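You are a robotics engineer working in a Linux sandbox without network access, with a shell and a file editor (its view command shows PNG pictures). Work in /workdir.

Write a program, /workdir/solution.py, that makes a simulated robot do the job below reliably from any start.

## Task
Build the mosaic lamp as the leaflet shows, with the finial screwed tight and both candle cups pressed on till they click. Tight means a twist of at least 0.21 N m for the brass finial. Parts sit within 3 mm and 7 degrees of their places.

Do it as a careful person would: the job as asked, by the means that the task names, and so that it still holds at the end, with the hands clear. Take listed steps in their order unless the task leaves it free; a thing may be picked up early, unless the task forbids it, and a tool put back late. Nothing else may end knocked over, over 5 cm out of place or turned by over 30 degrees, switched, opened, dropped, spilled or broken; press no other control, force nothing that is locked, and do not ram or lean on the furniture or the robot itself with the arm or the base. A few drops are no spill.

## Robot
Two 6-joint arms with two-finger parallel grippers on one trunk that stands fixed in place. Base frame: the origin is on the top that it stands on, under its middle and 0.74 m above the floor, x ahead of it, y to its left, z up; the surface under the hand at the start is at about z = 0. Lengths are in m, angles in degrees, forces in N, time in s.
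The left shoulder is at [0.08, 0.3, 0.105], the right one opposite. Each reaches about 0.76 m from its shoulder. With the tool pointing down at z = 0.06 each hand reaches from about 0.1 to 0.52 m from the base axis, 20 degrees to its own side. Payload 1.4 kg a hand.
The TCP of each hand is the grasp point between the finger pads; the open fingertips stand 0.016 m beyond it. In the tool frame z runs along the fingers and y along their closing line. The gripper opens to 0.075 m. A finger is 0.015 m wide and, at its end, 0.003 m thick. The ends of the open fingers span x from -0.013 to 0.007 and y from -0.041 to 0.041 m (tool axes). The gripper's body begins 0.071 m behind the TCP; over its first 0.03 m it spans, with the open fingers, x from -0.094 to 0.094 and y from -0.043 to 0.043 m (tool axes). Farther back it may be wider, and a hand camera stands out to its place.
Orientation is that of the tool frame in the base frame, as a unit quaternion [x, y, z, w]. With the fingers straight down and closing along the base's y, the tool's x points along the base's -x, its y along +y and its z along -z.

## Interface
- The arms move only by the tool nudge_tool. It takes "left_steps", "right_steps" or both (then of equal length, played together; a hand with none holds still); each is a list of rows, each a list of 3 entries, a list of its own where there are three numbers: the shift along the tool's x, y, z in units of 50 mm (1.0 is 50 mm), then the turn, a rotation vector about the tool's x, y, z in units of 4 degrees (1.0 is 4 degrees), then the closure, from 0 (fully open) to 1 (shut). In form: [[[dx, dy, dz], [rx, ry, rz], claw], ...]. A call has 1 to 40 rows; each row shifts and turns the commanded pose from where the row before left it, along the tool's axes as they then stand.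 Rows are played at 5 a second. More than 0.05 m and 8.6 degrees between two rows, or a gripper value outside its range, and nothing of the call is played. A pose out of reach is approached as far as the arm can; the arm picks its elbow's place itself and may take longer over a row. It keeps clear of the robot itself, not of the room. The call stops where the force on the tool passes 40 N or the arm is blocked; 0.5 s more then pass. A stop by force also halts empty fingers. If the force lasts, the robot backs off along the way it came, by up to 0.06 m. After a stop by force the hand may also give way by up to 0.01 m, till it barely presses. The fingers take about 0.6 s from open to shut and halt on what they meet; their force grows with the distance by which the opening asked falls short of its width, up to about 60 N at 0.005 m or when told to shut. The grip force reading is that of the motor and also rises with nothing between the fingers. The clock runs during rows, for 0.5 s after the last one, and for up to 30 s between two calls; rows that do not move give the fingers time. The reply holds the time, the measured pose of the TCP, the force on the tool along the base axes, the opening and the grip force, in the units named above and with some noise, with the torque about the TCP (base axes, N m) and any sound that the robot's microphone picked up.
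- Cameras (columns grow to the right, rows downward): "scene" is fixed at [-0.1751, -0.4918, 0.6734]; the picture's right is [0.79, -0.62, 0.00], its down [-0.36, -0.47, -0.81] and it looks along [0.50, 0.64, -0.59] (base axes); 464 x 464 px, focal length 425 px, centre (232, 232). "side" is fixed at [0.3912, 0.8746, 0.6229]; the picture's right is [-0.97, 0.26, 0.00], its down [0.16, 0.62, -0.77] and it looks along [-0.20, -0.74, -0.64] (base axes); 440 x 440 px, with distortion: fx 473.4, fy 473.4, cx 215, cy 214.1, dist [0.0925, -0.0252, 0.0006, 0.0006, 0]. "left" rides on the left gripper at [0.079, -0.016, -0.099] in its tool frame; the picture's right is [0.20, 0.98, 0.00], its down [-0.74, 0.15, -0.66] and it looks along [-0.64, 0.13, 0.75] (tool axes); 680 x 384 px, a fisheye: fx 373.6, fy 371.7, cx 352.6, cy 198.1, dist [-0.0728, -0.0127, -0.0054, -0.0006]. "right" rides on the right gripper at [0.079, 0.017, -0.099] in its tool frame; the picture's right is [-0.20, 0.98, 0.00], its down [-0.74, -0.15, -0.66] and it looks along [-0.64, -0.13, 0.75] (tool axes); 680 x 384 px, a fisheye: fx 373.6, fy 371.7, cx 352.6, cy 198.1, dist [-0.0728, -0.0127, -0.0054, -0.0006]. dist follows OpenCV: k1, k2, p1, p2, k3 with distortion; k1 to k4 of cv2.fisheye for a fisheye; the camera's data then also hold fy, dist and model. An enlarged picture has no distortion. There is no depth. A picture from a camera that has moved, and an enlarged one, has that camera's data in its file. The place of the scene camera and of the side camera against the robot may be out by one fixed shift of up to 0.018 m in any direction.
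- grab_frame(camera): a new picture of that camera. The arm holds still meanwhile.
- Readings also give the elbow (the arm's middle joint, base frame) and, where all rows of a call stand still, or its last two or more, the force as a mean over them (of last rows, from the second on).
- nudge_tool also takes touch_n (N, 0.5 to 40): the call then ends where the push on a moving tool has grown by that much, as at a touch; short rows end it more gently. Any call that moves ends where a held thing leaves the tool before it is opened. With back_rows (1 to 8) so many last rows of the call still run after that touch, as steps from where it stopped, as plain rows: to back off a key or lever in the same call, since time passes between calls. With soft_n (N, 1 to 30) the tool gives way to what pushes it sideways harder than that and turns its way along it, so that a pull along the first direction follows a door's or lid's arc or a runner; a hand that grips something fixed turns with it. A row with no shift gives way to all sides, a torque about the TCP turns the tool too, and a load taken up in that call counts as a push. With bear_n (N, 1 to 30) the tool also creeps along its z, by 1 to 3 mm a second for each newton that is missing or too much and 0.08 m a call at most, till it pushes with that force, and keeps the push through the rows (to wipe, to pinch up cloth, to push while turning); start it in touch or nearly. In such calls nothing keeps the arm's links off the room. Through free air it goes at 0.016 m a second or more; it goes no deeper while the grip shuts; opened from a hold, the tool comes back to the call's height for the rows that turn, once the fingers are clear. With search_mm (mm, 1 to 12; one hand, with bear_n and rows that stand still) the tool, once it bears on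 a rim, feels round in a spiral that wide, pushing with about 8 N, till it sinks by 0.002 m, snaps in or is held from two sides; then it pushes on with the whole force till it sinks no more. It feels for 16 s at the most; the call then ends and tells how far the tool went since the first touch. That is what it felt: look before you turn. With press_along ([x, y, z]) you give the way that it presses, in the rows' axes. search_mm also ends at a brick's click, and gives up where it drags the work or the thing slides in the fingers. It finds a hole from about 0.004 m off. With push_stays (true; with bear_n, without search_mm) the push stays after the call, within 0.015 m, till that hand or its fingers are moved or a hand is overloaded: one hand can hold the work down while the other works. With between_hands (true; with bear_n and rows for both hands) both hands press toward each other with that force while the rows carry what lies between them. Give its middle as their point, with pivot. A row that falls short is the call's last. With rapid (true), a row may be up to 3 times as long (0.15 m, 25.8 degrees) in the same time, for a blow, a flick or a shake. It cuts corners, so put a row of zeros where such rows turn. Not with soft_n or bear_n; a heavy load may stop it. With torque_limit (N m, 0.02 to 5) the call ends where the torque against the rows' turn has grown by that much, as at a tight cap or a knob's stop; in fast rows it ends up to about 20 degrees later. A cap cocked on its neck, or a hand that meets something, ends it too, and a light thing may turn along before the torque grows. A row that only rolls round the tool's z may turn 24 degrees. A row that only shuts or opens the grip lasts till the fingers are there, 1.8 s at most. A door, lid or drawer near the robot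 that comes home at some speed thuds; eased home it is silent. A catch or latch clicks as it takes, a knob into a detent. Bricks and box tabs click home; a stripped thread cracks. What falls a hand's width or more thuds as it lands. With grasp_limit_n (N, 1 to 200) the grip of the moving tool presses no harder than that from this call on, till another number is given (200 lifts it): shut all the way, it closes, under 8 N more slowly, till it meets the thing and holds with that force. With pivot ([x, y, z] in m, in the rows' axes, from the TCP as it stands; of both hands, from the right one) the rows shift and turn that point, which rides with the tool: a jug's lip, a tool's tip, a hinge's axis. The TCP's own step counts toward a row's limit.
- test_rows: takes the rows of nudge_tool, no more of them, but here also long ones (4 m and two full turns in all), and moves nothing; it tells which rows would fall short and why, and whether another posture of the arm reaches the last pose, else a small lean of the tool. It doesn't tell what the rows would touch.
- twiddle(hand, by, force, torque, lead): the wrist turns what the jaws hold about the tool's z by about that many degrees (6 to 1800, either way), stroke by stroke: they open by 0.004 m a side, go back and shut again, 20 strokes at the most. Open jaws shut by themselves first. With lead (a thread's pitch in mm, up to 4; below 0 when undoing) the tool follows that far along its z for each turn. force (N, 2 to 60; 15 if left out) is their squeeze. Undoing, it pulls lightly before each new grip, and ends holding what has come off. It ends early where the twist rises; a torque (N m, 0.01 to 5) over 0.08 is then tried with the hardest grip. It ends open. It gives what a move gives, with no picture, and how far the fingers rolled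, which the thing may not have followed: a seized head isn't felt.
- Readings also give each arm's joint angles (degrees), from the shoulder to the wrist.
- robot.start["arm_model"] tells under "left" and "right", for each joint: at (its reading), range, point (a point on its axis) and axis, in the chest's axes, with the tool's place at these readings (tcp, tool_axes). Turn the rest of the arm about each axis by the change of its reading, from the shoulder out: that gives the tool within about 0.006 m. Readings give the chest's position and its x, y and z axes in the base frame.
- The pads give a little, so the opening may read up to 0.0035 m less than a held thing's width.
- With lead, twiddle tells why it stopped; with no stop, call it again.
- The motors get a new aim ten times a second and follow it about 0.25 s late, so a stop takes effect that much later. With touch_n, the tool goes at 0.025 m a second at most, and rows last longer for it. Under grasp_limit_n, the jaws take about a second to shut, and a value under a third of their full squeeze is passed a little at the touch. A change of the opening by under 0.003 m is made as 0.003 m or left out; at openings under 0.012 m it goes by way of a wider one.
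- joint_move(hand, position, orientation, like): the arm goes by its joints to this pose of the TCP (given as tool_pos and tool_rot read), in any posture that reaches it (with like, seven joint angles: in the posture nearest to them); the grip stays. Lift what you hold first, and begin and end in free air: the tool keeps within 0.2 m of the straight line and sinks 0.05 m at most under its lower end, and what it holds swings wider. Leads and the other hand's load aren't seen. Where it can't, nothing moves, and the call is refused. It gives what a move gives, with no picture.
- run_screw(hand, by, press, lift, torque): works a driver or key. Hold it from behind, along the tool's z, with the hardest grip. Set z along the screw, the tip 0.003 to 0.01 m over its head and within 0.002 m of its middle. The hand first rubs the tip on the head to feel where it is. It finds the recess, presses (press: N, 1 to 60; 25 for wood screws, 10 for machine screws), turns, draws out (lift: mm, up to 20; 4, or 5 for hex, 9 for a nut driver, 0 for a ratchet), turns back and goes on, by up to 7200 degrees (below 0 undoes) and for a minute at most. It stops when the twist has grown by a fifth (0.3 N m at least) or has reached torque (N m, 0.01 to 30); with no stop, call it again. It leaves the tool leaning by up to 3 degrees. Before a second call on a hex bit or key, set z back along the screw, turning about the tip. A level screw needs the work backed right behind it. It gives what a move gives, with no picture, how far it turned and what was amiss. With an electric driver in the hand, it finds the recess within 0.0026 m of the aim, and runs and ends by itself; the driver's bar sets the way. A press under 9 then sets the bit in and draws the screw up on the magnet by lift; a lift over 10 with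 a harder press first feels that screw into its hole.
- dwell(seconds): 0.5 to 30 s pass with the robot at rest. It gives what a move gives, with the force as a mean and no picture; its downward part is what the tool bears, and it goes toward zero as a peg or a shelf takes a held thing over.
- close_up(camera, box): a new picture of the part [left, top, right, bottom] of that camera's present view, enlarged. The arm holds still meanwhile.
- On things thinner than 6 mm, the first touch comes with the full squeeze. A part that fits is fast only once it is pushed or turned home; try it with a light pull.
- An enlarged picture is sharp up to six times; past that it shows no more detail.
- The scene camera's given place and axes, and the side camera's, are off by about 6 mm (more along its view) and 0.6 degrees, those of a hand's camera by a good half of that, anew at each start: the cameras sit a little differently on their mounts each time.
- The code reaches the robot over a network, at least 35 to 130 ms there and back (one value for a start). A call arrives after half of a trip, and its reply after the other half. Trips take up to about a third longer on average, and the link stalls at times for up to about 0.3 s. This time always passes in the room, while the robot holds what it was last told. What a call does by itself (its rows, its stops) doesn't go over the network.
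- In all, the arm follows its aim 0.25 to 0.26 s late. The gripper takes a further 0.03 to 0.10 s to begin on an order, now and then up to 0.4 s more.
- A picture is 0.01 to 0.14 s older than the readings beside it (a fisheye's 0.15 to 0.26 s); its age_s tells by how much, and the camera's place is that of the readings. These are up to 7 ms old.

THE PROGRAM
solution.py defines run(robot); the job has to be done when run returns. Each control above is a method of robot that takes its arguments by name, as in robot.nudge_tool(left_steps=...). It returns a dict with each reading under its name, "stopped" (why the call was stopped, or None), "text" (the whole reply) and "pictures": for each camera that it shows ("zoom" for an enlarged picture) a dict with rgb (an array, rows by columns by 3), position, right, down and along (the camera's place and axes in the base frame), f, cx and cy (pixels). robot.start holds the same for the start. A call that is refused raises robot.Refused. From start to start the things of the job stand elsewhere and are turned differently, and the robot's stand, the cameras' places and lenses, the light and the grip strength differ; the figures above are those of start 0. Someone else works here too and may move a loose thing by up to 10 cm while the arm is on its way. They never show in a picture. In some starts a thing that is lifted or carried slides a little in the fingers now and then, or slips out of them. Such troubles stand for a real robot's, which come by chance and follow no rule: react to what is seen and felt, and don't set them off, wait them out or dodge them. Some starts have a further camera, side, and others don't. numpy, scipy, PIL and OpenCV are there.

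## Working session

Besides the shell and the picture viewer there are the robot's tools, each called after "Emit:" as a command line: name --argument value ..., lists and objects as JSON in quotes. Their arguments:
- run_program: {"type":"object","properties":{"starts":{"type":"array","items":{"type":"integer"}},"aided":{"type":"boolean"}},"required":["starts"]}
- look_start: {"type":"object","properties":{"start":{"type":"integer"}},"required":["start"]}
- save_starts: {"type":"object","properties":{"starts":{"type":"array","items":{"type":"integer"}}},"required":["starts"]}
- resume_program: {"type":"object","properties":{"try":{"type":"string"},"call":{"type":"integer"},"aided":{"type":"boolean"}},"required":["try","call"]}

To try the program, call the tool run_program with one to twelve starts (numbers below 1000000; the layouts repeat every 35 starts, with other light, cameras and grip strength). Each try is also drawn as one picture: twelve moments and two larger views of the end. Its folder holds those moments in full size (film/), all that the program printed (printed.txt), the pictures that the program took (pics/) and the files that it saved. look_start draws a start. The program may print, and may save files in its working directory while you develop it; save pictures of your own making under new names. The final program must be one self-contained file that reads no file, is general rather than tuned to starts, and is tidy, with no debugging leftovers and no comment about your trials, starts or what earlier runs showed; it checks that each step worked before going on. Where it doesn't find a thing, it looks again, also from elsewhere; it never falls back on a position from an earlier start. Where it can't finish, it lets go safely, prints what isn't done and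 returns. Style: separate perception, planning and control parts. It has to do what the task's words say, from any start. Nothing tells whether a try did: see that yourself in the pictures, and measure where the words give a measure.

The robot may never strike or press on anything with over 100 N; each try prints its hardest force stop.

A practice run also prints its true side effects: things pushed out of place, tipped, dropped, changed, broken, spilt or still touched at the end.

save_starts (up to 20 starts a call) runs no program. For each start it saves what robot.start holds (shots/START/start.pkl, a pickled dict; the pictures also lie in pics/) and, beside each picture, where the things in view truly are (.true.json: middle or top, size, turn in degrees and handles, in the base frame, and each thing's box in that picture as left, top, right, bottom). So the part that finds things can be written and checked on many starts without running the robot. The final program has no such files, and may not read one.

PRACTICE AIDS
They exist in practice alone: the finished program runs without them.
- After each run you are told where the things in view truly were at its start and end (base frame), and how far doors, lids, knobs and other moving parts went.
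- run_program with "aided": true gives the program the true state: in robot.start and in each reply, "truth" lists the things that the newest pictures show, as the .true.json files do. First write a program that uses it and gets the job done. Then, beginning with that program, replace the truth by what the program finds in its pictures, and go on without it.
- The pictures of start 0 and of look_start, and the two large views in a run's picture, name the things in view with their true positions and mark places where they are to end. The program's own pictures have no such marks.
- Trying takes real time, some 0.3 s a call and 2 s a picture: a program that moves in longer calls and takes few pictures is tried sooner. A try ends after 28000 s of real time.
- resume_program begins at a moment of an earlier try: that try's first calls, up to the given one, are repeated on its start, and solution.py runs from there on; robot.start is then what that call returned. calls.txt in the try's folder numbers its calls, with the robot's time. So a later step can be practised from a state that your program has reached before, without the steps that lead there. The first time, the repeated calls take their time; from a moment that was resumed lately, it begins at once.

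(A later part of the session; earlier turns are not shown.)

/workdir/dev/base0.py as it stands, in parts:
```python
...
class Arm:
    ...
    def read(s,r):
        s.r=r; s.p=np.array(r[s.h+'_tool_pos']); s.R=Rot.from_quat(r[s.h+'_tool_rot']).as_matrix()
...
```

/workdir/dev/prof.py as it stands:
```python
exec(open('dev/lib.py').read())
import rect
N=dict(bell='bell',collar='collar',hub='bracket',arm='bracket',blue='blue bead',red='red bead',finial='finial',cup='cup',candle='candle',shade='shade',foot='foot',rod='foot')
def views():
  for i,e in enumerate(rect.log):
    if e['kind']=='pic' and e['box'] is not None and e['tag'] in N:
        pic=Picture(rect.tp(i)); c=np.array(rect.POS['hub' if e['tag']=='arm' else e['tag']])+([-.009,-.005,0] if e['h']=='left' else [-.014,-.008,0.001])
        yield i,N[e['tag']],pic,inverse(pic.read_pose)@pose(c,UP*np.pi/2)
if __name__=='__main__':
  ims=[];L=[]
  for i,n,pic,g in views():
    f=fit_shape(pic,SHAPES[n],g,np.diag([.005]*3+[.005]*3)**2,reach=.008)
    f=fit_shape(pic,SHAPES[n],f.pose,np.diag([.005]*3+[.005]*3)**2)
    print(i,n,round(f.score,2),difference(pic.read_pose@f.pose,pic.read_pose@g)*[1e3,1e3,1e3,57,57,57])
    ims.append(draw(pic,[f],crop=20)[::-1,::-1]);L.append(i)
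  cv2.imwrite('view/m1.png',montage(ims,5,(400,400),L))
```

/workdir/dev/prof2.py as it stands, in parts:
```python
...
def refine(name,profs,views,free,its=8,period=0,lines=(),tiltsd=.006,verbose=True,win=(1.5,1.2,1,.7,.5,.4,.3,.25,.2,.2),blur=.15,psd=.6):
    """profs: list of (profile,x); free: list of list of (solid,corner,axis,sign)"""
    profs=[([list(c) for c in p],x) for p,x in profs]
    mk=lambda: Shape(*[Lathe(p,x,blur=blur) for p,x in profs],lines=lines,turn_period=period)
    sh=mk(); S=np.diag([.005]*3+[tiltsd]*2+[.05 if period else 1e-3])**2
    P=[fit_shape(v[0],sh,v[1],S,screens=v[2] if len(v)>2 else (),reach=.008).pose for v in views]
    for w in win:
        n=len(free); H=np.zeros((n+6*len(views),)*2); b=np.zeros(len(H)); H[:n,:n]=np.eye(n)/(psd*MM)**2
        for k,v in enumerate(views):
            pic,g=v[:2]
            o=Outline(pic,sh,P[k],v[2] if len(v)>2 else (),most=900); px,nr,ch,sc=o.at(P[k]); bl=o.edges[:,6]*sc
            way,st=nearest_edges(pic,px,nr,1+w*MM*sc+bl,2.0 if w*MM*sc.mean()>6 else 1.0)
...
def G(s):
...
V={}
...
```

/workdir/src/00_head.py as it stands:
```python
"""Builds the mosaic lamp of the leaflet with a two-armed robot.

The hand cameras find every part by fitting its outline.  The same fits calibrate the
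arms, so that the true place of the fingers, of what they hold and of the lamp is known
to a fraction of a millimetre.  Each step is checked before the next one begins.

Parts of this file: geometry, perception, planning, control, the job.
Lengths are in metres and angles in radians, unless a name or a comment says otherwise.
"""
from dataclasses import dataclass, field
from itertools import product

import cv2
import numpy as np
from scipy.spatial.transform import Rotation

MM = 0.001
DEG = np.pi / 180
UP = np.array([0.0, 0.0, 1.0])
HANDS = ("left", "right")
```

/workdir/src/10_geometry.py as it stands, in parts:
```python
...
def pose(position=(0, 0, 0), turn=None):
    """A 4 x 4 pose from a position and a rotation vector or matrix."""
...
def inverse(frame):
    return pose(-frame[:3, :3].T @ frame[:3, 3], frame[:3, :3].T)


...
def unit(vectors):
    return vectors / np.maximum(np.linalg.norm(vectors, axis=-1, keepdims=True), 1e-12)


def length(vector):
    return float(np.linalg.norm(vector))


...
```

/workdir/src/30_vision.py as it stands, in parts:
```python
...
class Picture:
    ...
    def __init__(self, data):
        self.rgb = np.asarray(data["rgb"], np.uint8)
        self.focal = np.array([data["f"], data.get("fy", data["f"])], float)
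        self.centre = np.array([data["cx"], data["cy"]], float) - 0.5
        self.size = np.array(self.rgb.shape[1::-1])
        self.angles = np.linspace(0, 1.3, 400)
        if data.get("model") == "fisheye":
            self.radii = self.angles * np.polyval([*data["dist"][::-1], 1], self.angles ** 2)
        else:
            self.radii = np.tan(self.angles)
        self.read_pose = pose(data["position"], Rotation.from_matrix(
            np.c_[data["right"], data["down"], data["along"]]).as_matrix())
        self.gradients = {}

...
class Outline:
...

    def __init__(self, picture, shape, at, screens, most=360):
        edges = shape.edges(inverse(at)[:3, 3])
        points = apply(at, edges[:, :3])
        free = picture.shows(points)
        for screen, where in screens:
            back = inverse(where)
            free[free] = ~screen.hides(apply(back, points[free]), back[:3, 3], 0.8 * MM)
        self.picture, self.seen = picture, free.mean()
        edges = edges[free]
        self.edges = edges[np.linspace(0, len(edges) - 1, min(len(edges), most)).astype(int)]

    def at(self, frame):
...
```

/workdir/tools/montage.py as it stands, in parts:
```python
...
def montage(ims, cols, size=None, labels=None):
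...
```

View /workdir/view/m1.png

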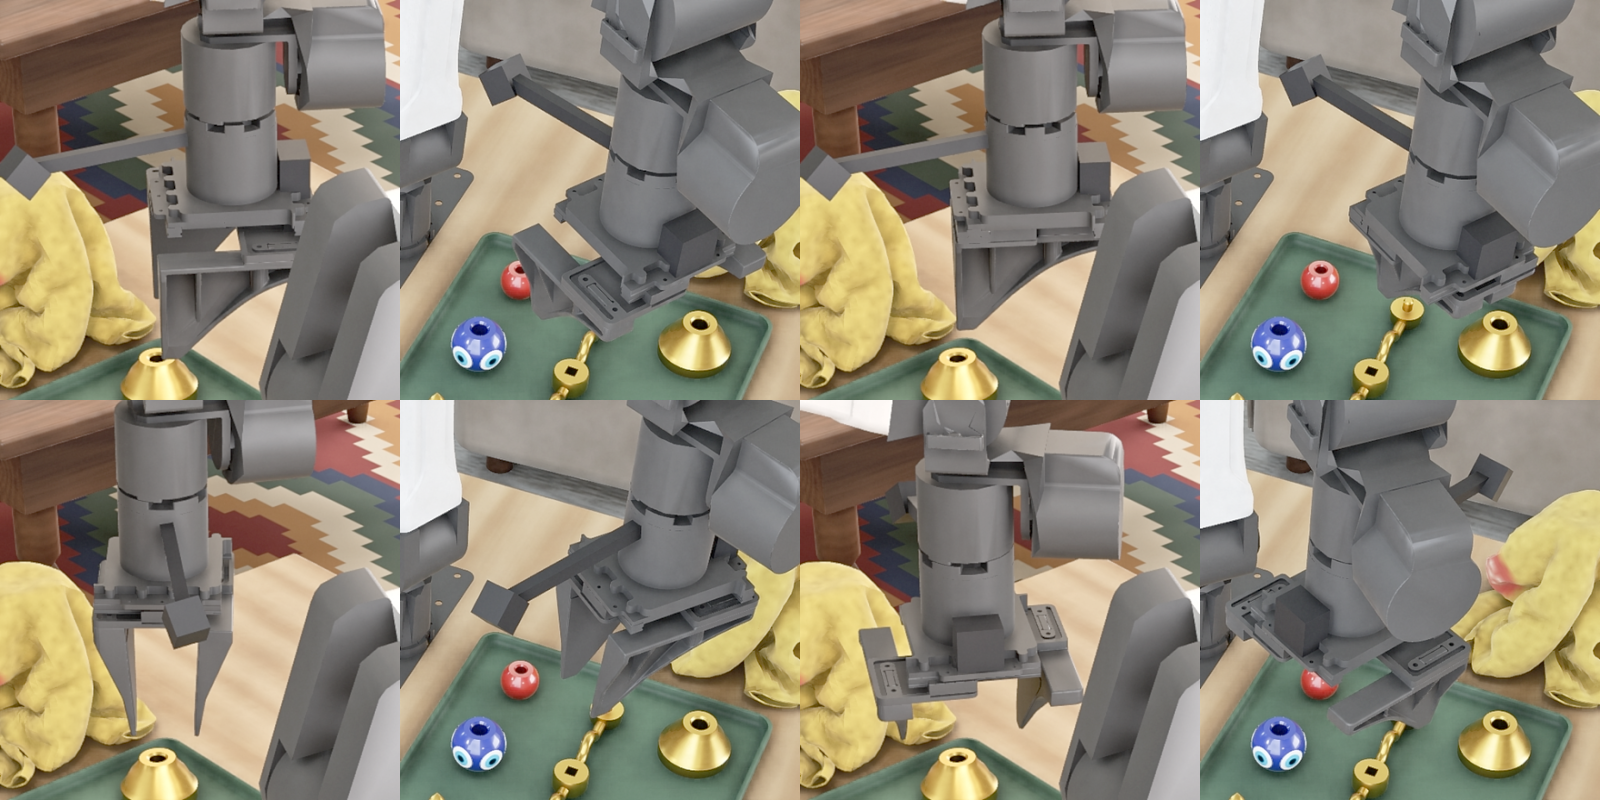

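```bash
cd /workdir
cat > src/20_shapes.py <<'EOF'
# ======================================================================================
# Geometry: solids and the edges that they show
# ======================================================================================

class Lathe:
    """A solid of revolution about z.

    The profile lists (radius, height) in mm, from the bottom outward, upward and inward.
    A third number marks a corner that shows as an edge, and says how round it is, in mm.
    """
    CELL, BORDER = 0.1 * MM, 6 * MM

    def __init__(self, profile, x=0.0, blur=0.1):
        self.origin = np.array([x * MM, 0, 0])
        self.corners = np.array([corner[:2] for corner in profile]) * MM
        self.blur = blur * MM
        self.radius, self.top = self.corners.max(0)
        self.bottom = self.corners[:, 1].min()
        circle = np.linspace(0, 2 * np.pi, 16, endpoint=False)
        self.hull = self.origin + np.array([(r * np.cos(angle), r * np.sin(angle), z)
                                            for r, z in self.corners for angle in circle])
        sides = np.roll(self.corners, -1, 0) - self.corners
        normals = unit(sides[:, ::-1] * [1, -1])
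        rings, walls = [], []
        for i, (r, z) in enumerate(self.corners):
            sharp = len(profile[i]) > 2
            for angle in np.linspace(0, 2 * np.pi, int(2 * np.pi * r / MM), endpoint=False):
                rings.append([r, z, angle, *normals[i - 1], *normals[i], sharp,
                              profile[i][2] * MM if sharp else self.blur])
                rings[-1].append(i)  #DEV
            count = round(length(sides[i]) / MM) if normals[i, 0] > 0.05 else 0
            for share in (np.arange(count) + 0.5) / max(count, 1):
                walls.append([*(self.corners[i] + share * sides[i]), *normals[i]])
                walls[-1].append(i + share)  #DEV
        self.rings, self.walls = np.array(rings).T, np.array(walls).T
        self.tags, self.rings, self.walls = (self.rings[-1], self.walls[-1]), self.rings[:-1], self.walls[:-1]  #DEV
        size = (self.corners.max(0) - [0, self.bottom] + 2 * self.BORDER) / self.CELL
        solid = np.zeros(size[::-1].astype(int), np.uint8)
        outline = (self.corners - [0, self.bottom] + self.BORDER) / self.CELL
        outline[self.corners[:, 0] == 0, 0] = 0
        cv2.fillPoly(solid, [outline.round().astype(np.int32)], 1)
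        self.depths = self.CELL * (cv2.distanceTransform(1 - solid, cv2.DIST_L2, 5)
                                   - cv2.distanceTransform(solid, cv2.DIST_L2, 5))

    def distance(self, points):
        """Distance from the surface, below 0 inside; it levels off at BORDER."""
        x, y, z = np.moveaxis(points - self.origin, -1, 0)
        rows, columns = self.depths.shape
        row = np.clip((z - self.bottom + self.BORDER) / self.CELL + 0.5, 0, rows - 1)
        column = np.clip((np.hypot(x, y) + self.BORDER) / self.CELL + 0.5, 0, columns - 1)
        return self.depths[row.astype(int), column.astype(int)]

    def edges(self, eye):
        """Rows of point, direction and blur along the edges and the outline seen from eye."""
        x, y, height = eye - self.origin
        away, bearing = max(np.hypot(x, y), 1e-6), np.arctan2(y, x)
        r, z, angle, r1, z1, r2, z2, sharp, blur = self.rings
        out, up = away * np.cos(angle - bearing) - r, height - z
        before, after = r1 * out + z1 * up > 0, r2 * out + z2 * up > 0
        cos, sin = np.cos(angle), np.sin(angle)
        found = [np.c_[r * cos, r * sin, z, -sin, cos, 0 * r, blur]
                 [np.where(sharp > 0, before | after, before != after)]]
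        tags = [self.tags[0][np.where(sharp > 0, before | after, before != after)]]  #DEV
        r, z, nr, nz = self.walls
        grazing = (nr * r - nz * (height - z)) / (nr * away)
        for side in (-1, 1):
            angle = bearing + side * np.arccos(np.clip(grazing, -1, 1))
            cos, sin = np.cos(angle), np.sin(angle)
            found.append(np.c_[r * cos, r * sin, z, -nz * cos, -nz * sin, nr,
                               0 * r + self.blur][abs(grazing) < 1])
            tags.append(self.tags[1][abs(grazing) < 1])  #DEV
        found = np.vstack(found)
        found[:, :3] += self.origin
        found = np.c_[found, np.concatenate(tags) + 100 * self.number]  #DEV
        return found

    def hides(self, points, eye, margin):
        """Which points the solid, grown by margin, hides from the eye."""
        centre = self.origin + UP * (self.top + self.bottom) / 2
        extent = np.hypot(self.radius, (self.top - self.bottom) / 2) + abs(margin)
        rays = unit(eye - points)
        middle = ((centre - points) * rays).sum(1)
        miss = np.linalg.norm(points + rays * middle[:, None] - centre, axis=1)
        half = np.sqrt(np.maximum(extent ** 2 - miss ** 2, 0))
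        near = np.maximum(middle - half, 3 * abs(margin))
        far = np.minimum(middle + half, np.linalg.norm(eye - points, axis=1))
        hit = far > near
        steps = near[hit, None] + np.outer((far - near)[hit], np.linspace(0, 1, 48) ** 1.5)
        hit[hit] = (self.distance(points[hit, None] + rays[hit, None] * steps[..., None])
                    < margin).any(1)
        return hit


class Block:
    """A convex solid, given by its corners in mm, and the lines on it that show as edges."""

    def __init__(self, corners, lines=(), blur=0.1):
        self.hull = np.array(corners, float) * MM
        self.planes = np.unique(ConvexHull(self.hull).equations.round(7), axis=0)
        self.lines = np.reshape([np.r_[start + share * (end - start), unit(end - start), blur * MM]
                                 for start, end in np.array(lines, float) * MM
                                 for share in np.linspace(0.1, 0.9, round(length(end - start) / MM))],
                                (-1, 7))
        self.lines = np.c_[self.lines, -np.ones(len(self.lines))]  #DEV

    def edges(self, eye):
        return self.lines

    def hides(self, points, eye, margin):
        """Which points the solid, grown by margin, hides from the eye."""
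        outside = points @ self.planes[:, :3].T + self.planes[:, 3] - margin
        leaving = (eye - points) @ self.planes[:, :3].T + 1e-15
        enter = np.where(leaving < 0, -outside / leaving, 0).max(1, initial=0)
        return enter < np.where(leaving > 0, -outside / leaving, 1).min(1, initial=1)


class Shape:
    """Solids that move as one.  It looks alike after each turn_period; 0 means round."""

    def __init__(self, *solids, turn_period=0.0):
        self.solids, self.turn_period = solids, turn_period
        self.hull = np.vstack([solid.hull for solid in solids])
        self.height = self.hull[:, 2].max()
        self.radius = np.hypot(*self.hull[:, :2].T).max()
        self.middle = UP * self.height / 2
        for k, solid in enumerate(solids): solid.number = k  #DEV

    def edges(self, eye, most):
        found = thinned(np.vstack([solid.edges(eye) for solid in self.solids]), most)
        return found[~self.hides(found[:, :3], eye, -0.25 * MM)]

    def hides(self, points, eye, margin):
        return np.any([solid.hides(points, eye, margin) for solid in self.solids], axis=0)


def thinned(rows, most):
    return rows[np.linspace(0, len(rows) - 1, min(len(rows), most)).astype(int)]


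EOF
cat > src/21_parts.py <<'EOF'
# ======================================================================================
# Geometry: the lamp's parts and the gripper (sizes in mm)
# ======================================================================================

def bead(radius, height, bore):
    limit = np.arcsin(height / 2 / radius)
    ball = [(radius * np.cos(a), height / 2 + radius * np.sin(a))
            for a in np.linspace(-limit, limit, 15)]
    return Shape(Lathe([(bore, 1.5, 0.05), (bore + 1.5, 0, 0.05), (*ball[0], 0.1), *ball[1:-1],
                        (*ball[-1], 0.1), (bore + 1.5, height, 0.05), (bore, height - 1.5, 0.05)]))


def square_bar(side, bottom, top, blur):
    """A square bar that shows its upright edges and those of its top."""
    low, high = ([(x * side / 2, y * side / 2, z) for x, y in ((1, 1), (-1, 1), (-1, -1), (1, -1))]
                 for z in (bottom, top))
    return Block(low + high, [*zip(low, high), *zip(high, high[1:] + high[:1])], blur)


PEG_X = 80
PAD = [(0, 0), (13, 0), (13, 12, 0.05), (3.7, 12, 0.2), (3.7, 19.5, 0.1), (2.7, 21, 0.05), (0, 21)]
SHAPES = {
    "foot": Shape(
        Lathe([(0, 0), (62, 0), (62, 7.4, 0.05), (56.3, 11.6, 0.1), (53.7, 15.9), (42, 22.4),
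               (33, 24.5, 0.1), (32, 28.5, 0.05), (0, 28.5)], blur=0.3),
        square_bar(8, 28.5, 120, blur=0.2),
        Lathe([(0, 120), (3.9, 120), (3.9, 157), (3.0, 159, 0.05), (0, 159)], blur=0.2),
        turn_period=90 * DEG),
    "bell": Shape(Lathe([(6.35, 0), (28, 0), (28, 9, 0.05), (24.5, 13.2), (20.4, 20.8), (14.8, 27.4),
                         (13, 32, 0.05), (7.85, 32, 0.05), (6.35, 30.5, 0.05)], blur=0.15)),
    "blue bead": bead(20.2, 34, 6.35),
    "collar": Shape(Lathe([(6.35, 1.5, 0.05), (7.85, 0, 0.05), (14, 0), (17, 2, 0.05), (17, 10, 0.05),
                           (14, 12), (7.85, 12, 0.05), (6.35, 10.5, 0.05)], blur=0.15)),
    "bracket": Shape(
        Lathe([(0, 0), (13, 0), (14.2, 3), (14.2, 13), (13, 16, 0.05), (0, 16)], blur=0.3),
        Lathe(PAD, -PEG_X, blur=0.2), Lathe(PAD, PEG_X, blur=0.2),
        square_bar(8.7, 15.9, 16, blur=0.05), turn_period=180 * DEG),
    "red bead": bead(15.5, 24, 4.6),
    "finial": Shape(Lathe([(0, 0), (10.9, 0), (14.1, 5.4), (14.1, 16.8, 0.4), (4.7, 26.6, 0.1),
                           (5.9, 30.6, 0.05), (0, 39.3)], blur=0.3)),
    "cup": Shape(Lathe([(0, 0), (11, 0), (11, 12), (28, 14), (28, 27, 0.05), (25.5, 27, 0.05),
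                        (25.5, 19, 0.1), (19, 19, 0.1), (19, 16, 0.1), (0, 16)], blur=0.2)),
    "candle": Shape(Lathe([(0, 0), (18, 0), (18, 31, 0.05), (17, 32, 0.05), (0, 32)])),
    "shade": Shape(Lathe([(0, 0), (22.5, 0), (22.5, 8), (26.1, 20), (29, 34), (27.9, 48),
                          (24.8, 61), (22.4, 62), (22.4, 70, 0.05), (19.8, 70, 0.05), (19.8, 1),
                          (0, 1)], blur=0.4)),
}

OPEN = 0.075
CAMERA_MOUNT = {"left": pose((0.079, -0.0164, -0.0995), (-0.5999, -0.4874, 1.3041)),
                "right": pose((0.079, 0.0164, -0.0995), (-0.5142, -0.6328, 1.6901))}


def gripper_shape(opening):
    """The fingers and the plate behind them as a hand's camera sees them, in the tool's frame."""
    solids = [Block(list(product((-90, 9), (-70, 70), (-61, -85))))]
    for side in (-1, 1):
        tip, nail, heel, waist, shoulder, web, root, base, back = [1, side, 1] * (np.array([
            (6.1, 0, 15.2), (7, 2.5, 15.4), (-6.7, 0, 14.7), (7.3, 7.2, -12.3), (7.3, 22.7, -49.2),
            (-52.3, 1.9, -41.1), (7.3, 2.4, -64), (7.3, 23, -64), (-71, 2.4, -64)])
            + [0, opening / 2 / MM, 0])
        solids.append(Block([tip, nail, heel, waist, root, back],
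                            [(nail, waist), (tip, heel), (heel, web), (tip, nail)]))
        solids.append(Block([waist, shoulder, base, root, back], [(waist, shoulder)]))
    return Shape(*solids, turn_period=360 * DEG)


EOF
sed -i 's/^from scipy.spatial.transform import Rotation/from scipy.spatial import ConvexHull\nfrom scipy.spatial.transform import Rotation/' src/00_head.py
python3 - <<'EOF'
s=open('/workdir/src/30_vision.py').read()
s=s.replace('float) - 0.5\n','float) - 0.8\n')
s=s.replace('''        self.read_pose = pose(data["position"], Rotation.from_matrix(
            np.c_[data["right"], data["down"], data["along"]]).as_matrix())
''','''        self.read_pose = pose(data["position"], Rotation.from_matrix(np.c_[data["right"], data["down"], data["along"]]).as_matrix())  #DEV
''')
s=s.replace('''edges = shape.edges(inverse(at)[:3, 3])''','''edges = shape.edges(inverse(at)[:3, 3], 2 * most)''')
s=s.replace('''        edges = edges[free]
        self.edges = edges[np.linspace(0, len(edges) - 1, min(len(edges), most)).astype(int)]
''','''        self.edges = thinned(edges[free], most)
''').replace('most=360','most=300')
open('/workdir/src/30_vision.py','w').write(s)
s=open('/workdir/dev/prof2.py').read()
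s=s.replace('for p,x in profs],lines=lines,turn_period=period)','for p,x in profs],*lines,turn_period=period)')
open('/workdir/dev/prof2.py','w').write(s)
EOF
cat > /tmp/a.py <<'EOF'
exec(open('dev/prof2.py').read())
ims=[]
def bp(R,H,b):
    L=np.arcsin(H/2/R); ball=[(R*np.cos(a),H/2+R*np.sin(a)) for a in np.linspace(-L,L,11)]
    return [(b,1.5,.05),(b+1.5,0,.05),(*ball[0],.1),*ball[1:-1],(*ball[-1],.1),(b+1.5,H,.05),(b,H-1.5,.05)]
fr=G('r0+r14 r1+r13 r2+r12 r3+r11 r4+r10 r5+r9 r6+r8')
ims+=refine('blue',[(bp(20.2,34,6.35),0)],V['blue bead'],G('r2+r12 r3+r11 r4+r10 r5+r9 r6+r8 r7'))
ims+=refine('red',[(bp(15.5,24,4.6),0)],V['red bead'],fr)
ims+=refine('cup',[([(0, 0), (11, 0), (11, 12), (28, 14), (28, 27, 0.05), (25.5, 27, 0.05),(24.5, 22, 0.05),(24, 19, 0.1), (19.5, 19, 0.1), (19.5, 17, 0.1), (0, 17)],0)],V['cup'],G('r5 r6 z6 r7 z7+z8 r8+r9 z9+z10'),psd=1.5)
ims+=refine('candle',[([(0, 0), (18, 0), (18, 31, 0.05), (17, 32, 0.05), (0, 32)],0)],V['candle'],G('z2 r3'))[:1]
ims+=refine('foot',[([(0, 0), (62, 0), (62, 7.4, 0.05), (55, 11.6, 0.1), (52, 17), (42, 22.4),(33, 24.5, 0.1), (32, 28.5, 0.05), (0, 28.5)],0),([(0, 120), (3.9, 120), (3.9, 157), (3.0, 159, 0.05), (0, 159)],0)],V['foot'],G('z2 r3 z3 r4 z4 r5 z5 r6 z6 r7 z7+z8 1:r1+1:r2 1:z2+1:z3+1:z4'),win=(2,1.5,1.5,1,1,.7,.5,.4,.3),psd=1.5,lines=[square_bar(8, 28.5, 120, blur=0.2)],period=1)[::2]
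cv2.imwrite('view/m1.png',montage(ims,4,(460,460)))
EOF
python3 /tmp/a.py
```

```text
blue [(6.35, 1.5, 0.05), (7.85, 0.0, 0.05), (12.31, 0.0, 0.1), (15.14, 2.51), (17.45, 5.59), (19.3, 9.13), (20.81, 12.99), (21.16, 17.0), (20.81, 21.01), (19.3, 24.87), (17.45, 28.41), (15.14, 31.49), (12.31, 34.0, 0.1), (7.85, 34.0, 0.05), (6.35, 32.5, 0.05)]
   score 0.77 [ 0.39  0.43  3.02 -0.26  0.31 -0.36]
   score 0.82 [ 1.69  1.58  2.65  0.19  0.62 -0.17]
red [(4.5, 1.5, 0.05), (5.73, 0.0, 0.05), (9.74, 0.0, 0.1), (11.77, 1.92), (13.36, 4.15), (14.35, 6.62), (15.02, 9.27), (15.5, 12.0), (15.02, 14.73), (14.35, 17.38), (13.36, 19.85), (11.77, 22.08), (9.74, 24.0, 0.1), (5.73, 24.0, 0.05), (4.5, 22.5, 0.05)]
   score 0.82 [ 2.85  1.26  2.92 -0.    0.41 -0.1 ]
cup [(0.0, 0.0), (11.0, 0.0), (11.0, 12.0), (28.0, 14.0), (28.0, 27.0, 0.05), (25.67, 27.0, 0.05), (24.45, 21.07, 0.05), (24.57, 20.5, 0.1), (18.58, 20.5, 0.1), (18.58, 20.36, 0.1), (0.0, 20.36)]
   score 0.70 [-2.24  6.53  5.6   0.22  0.5  -0.16]
candle [(0.0, 0.0), (18.0, 0.0), (18.0, 30.65, 0.05), (17.65, 32.0, 0.05), (0.0, 32.0)]
   score 0.73 [-1.68 -1.24  2.24 -0.26  0.23 -0.39]
   score 0.74 [-3.28  4.92  1.7   0.04  0.95 -0.24]
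foot [(0.0, 0.0), (62.0, 0.0), (62.0, 7.41, 0.05), (56.03, 10.55, 0.1), (51.74, 16.65), (41.84, 22.43), (33.02, 24.59, 0.1), (32.03, 28.64, 0.05), (0.0, 28.64)]
foot [(0.0, 120.0), (3.79, 120.0), (3.79, 155.75), (3.0, 157.75, 0.05), (0.0, 157.75)]
   score 0.69 [ 2.86  7.45  3.32  0.48  0.84 -0.41]
   score 0.74 [ 1.92  5.72  2.75  0.27  0.56 -1.08]
   score 0.63 [ 2.12  5.78  4.27  0.37  0.62 -0.1 ]
```

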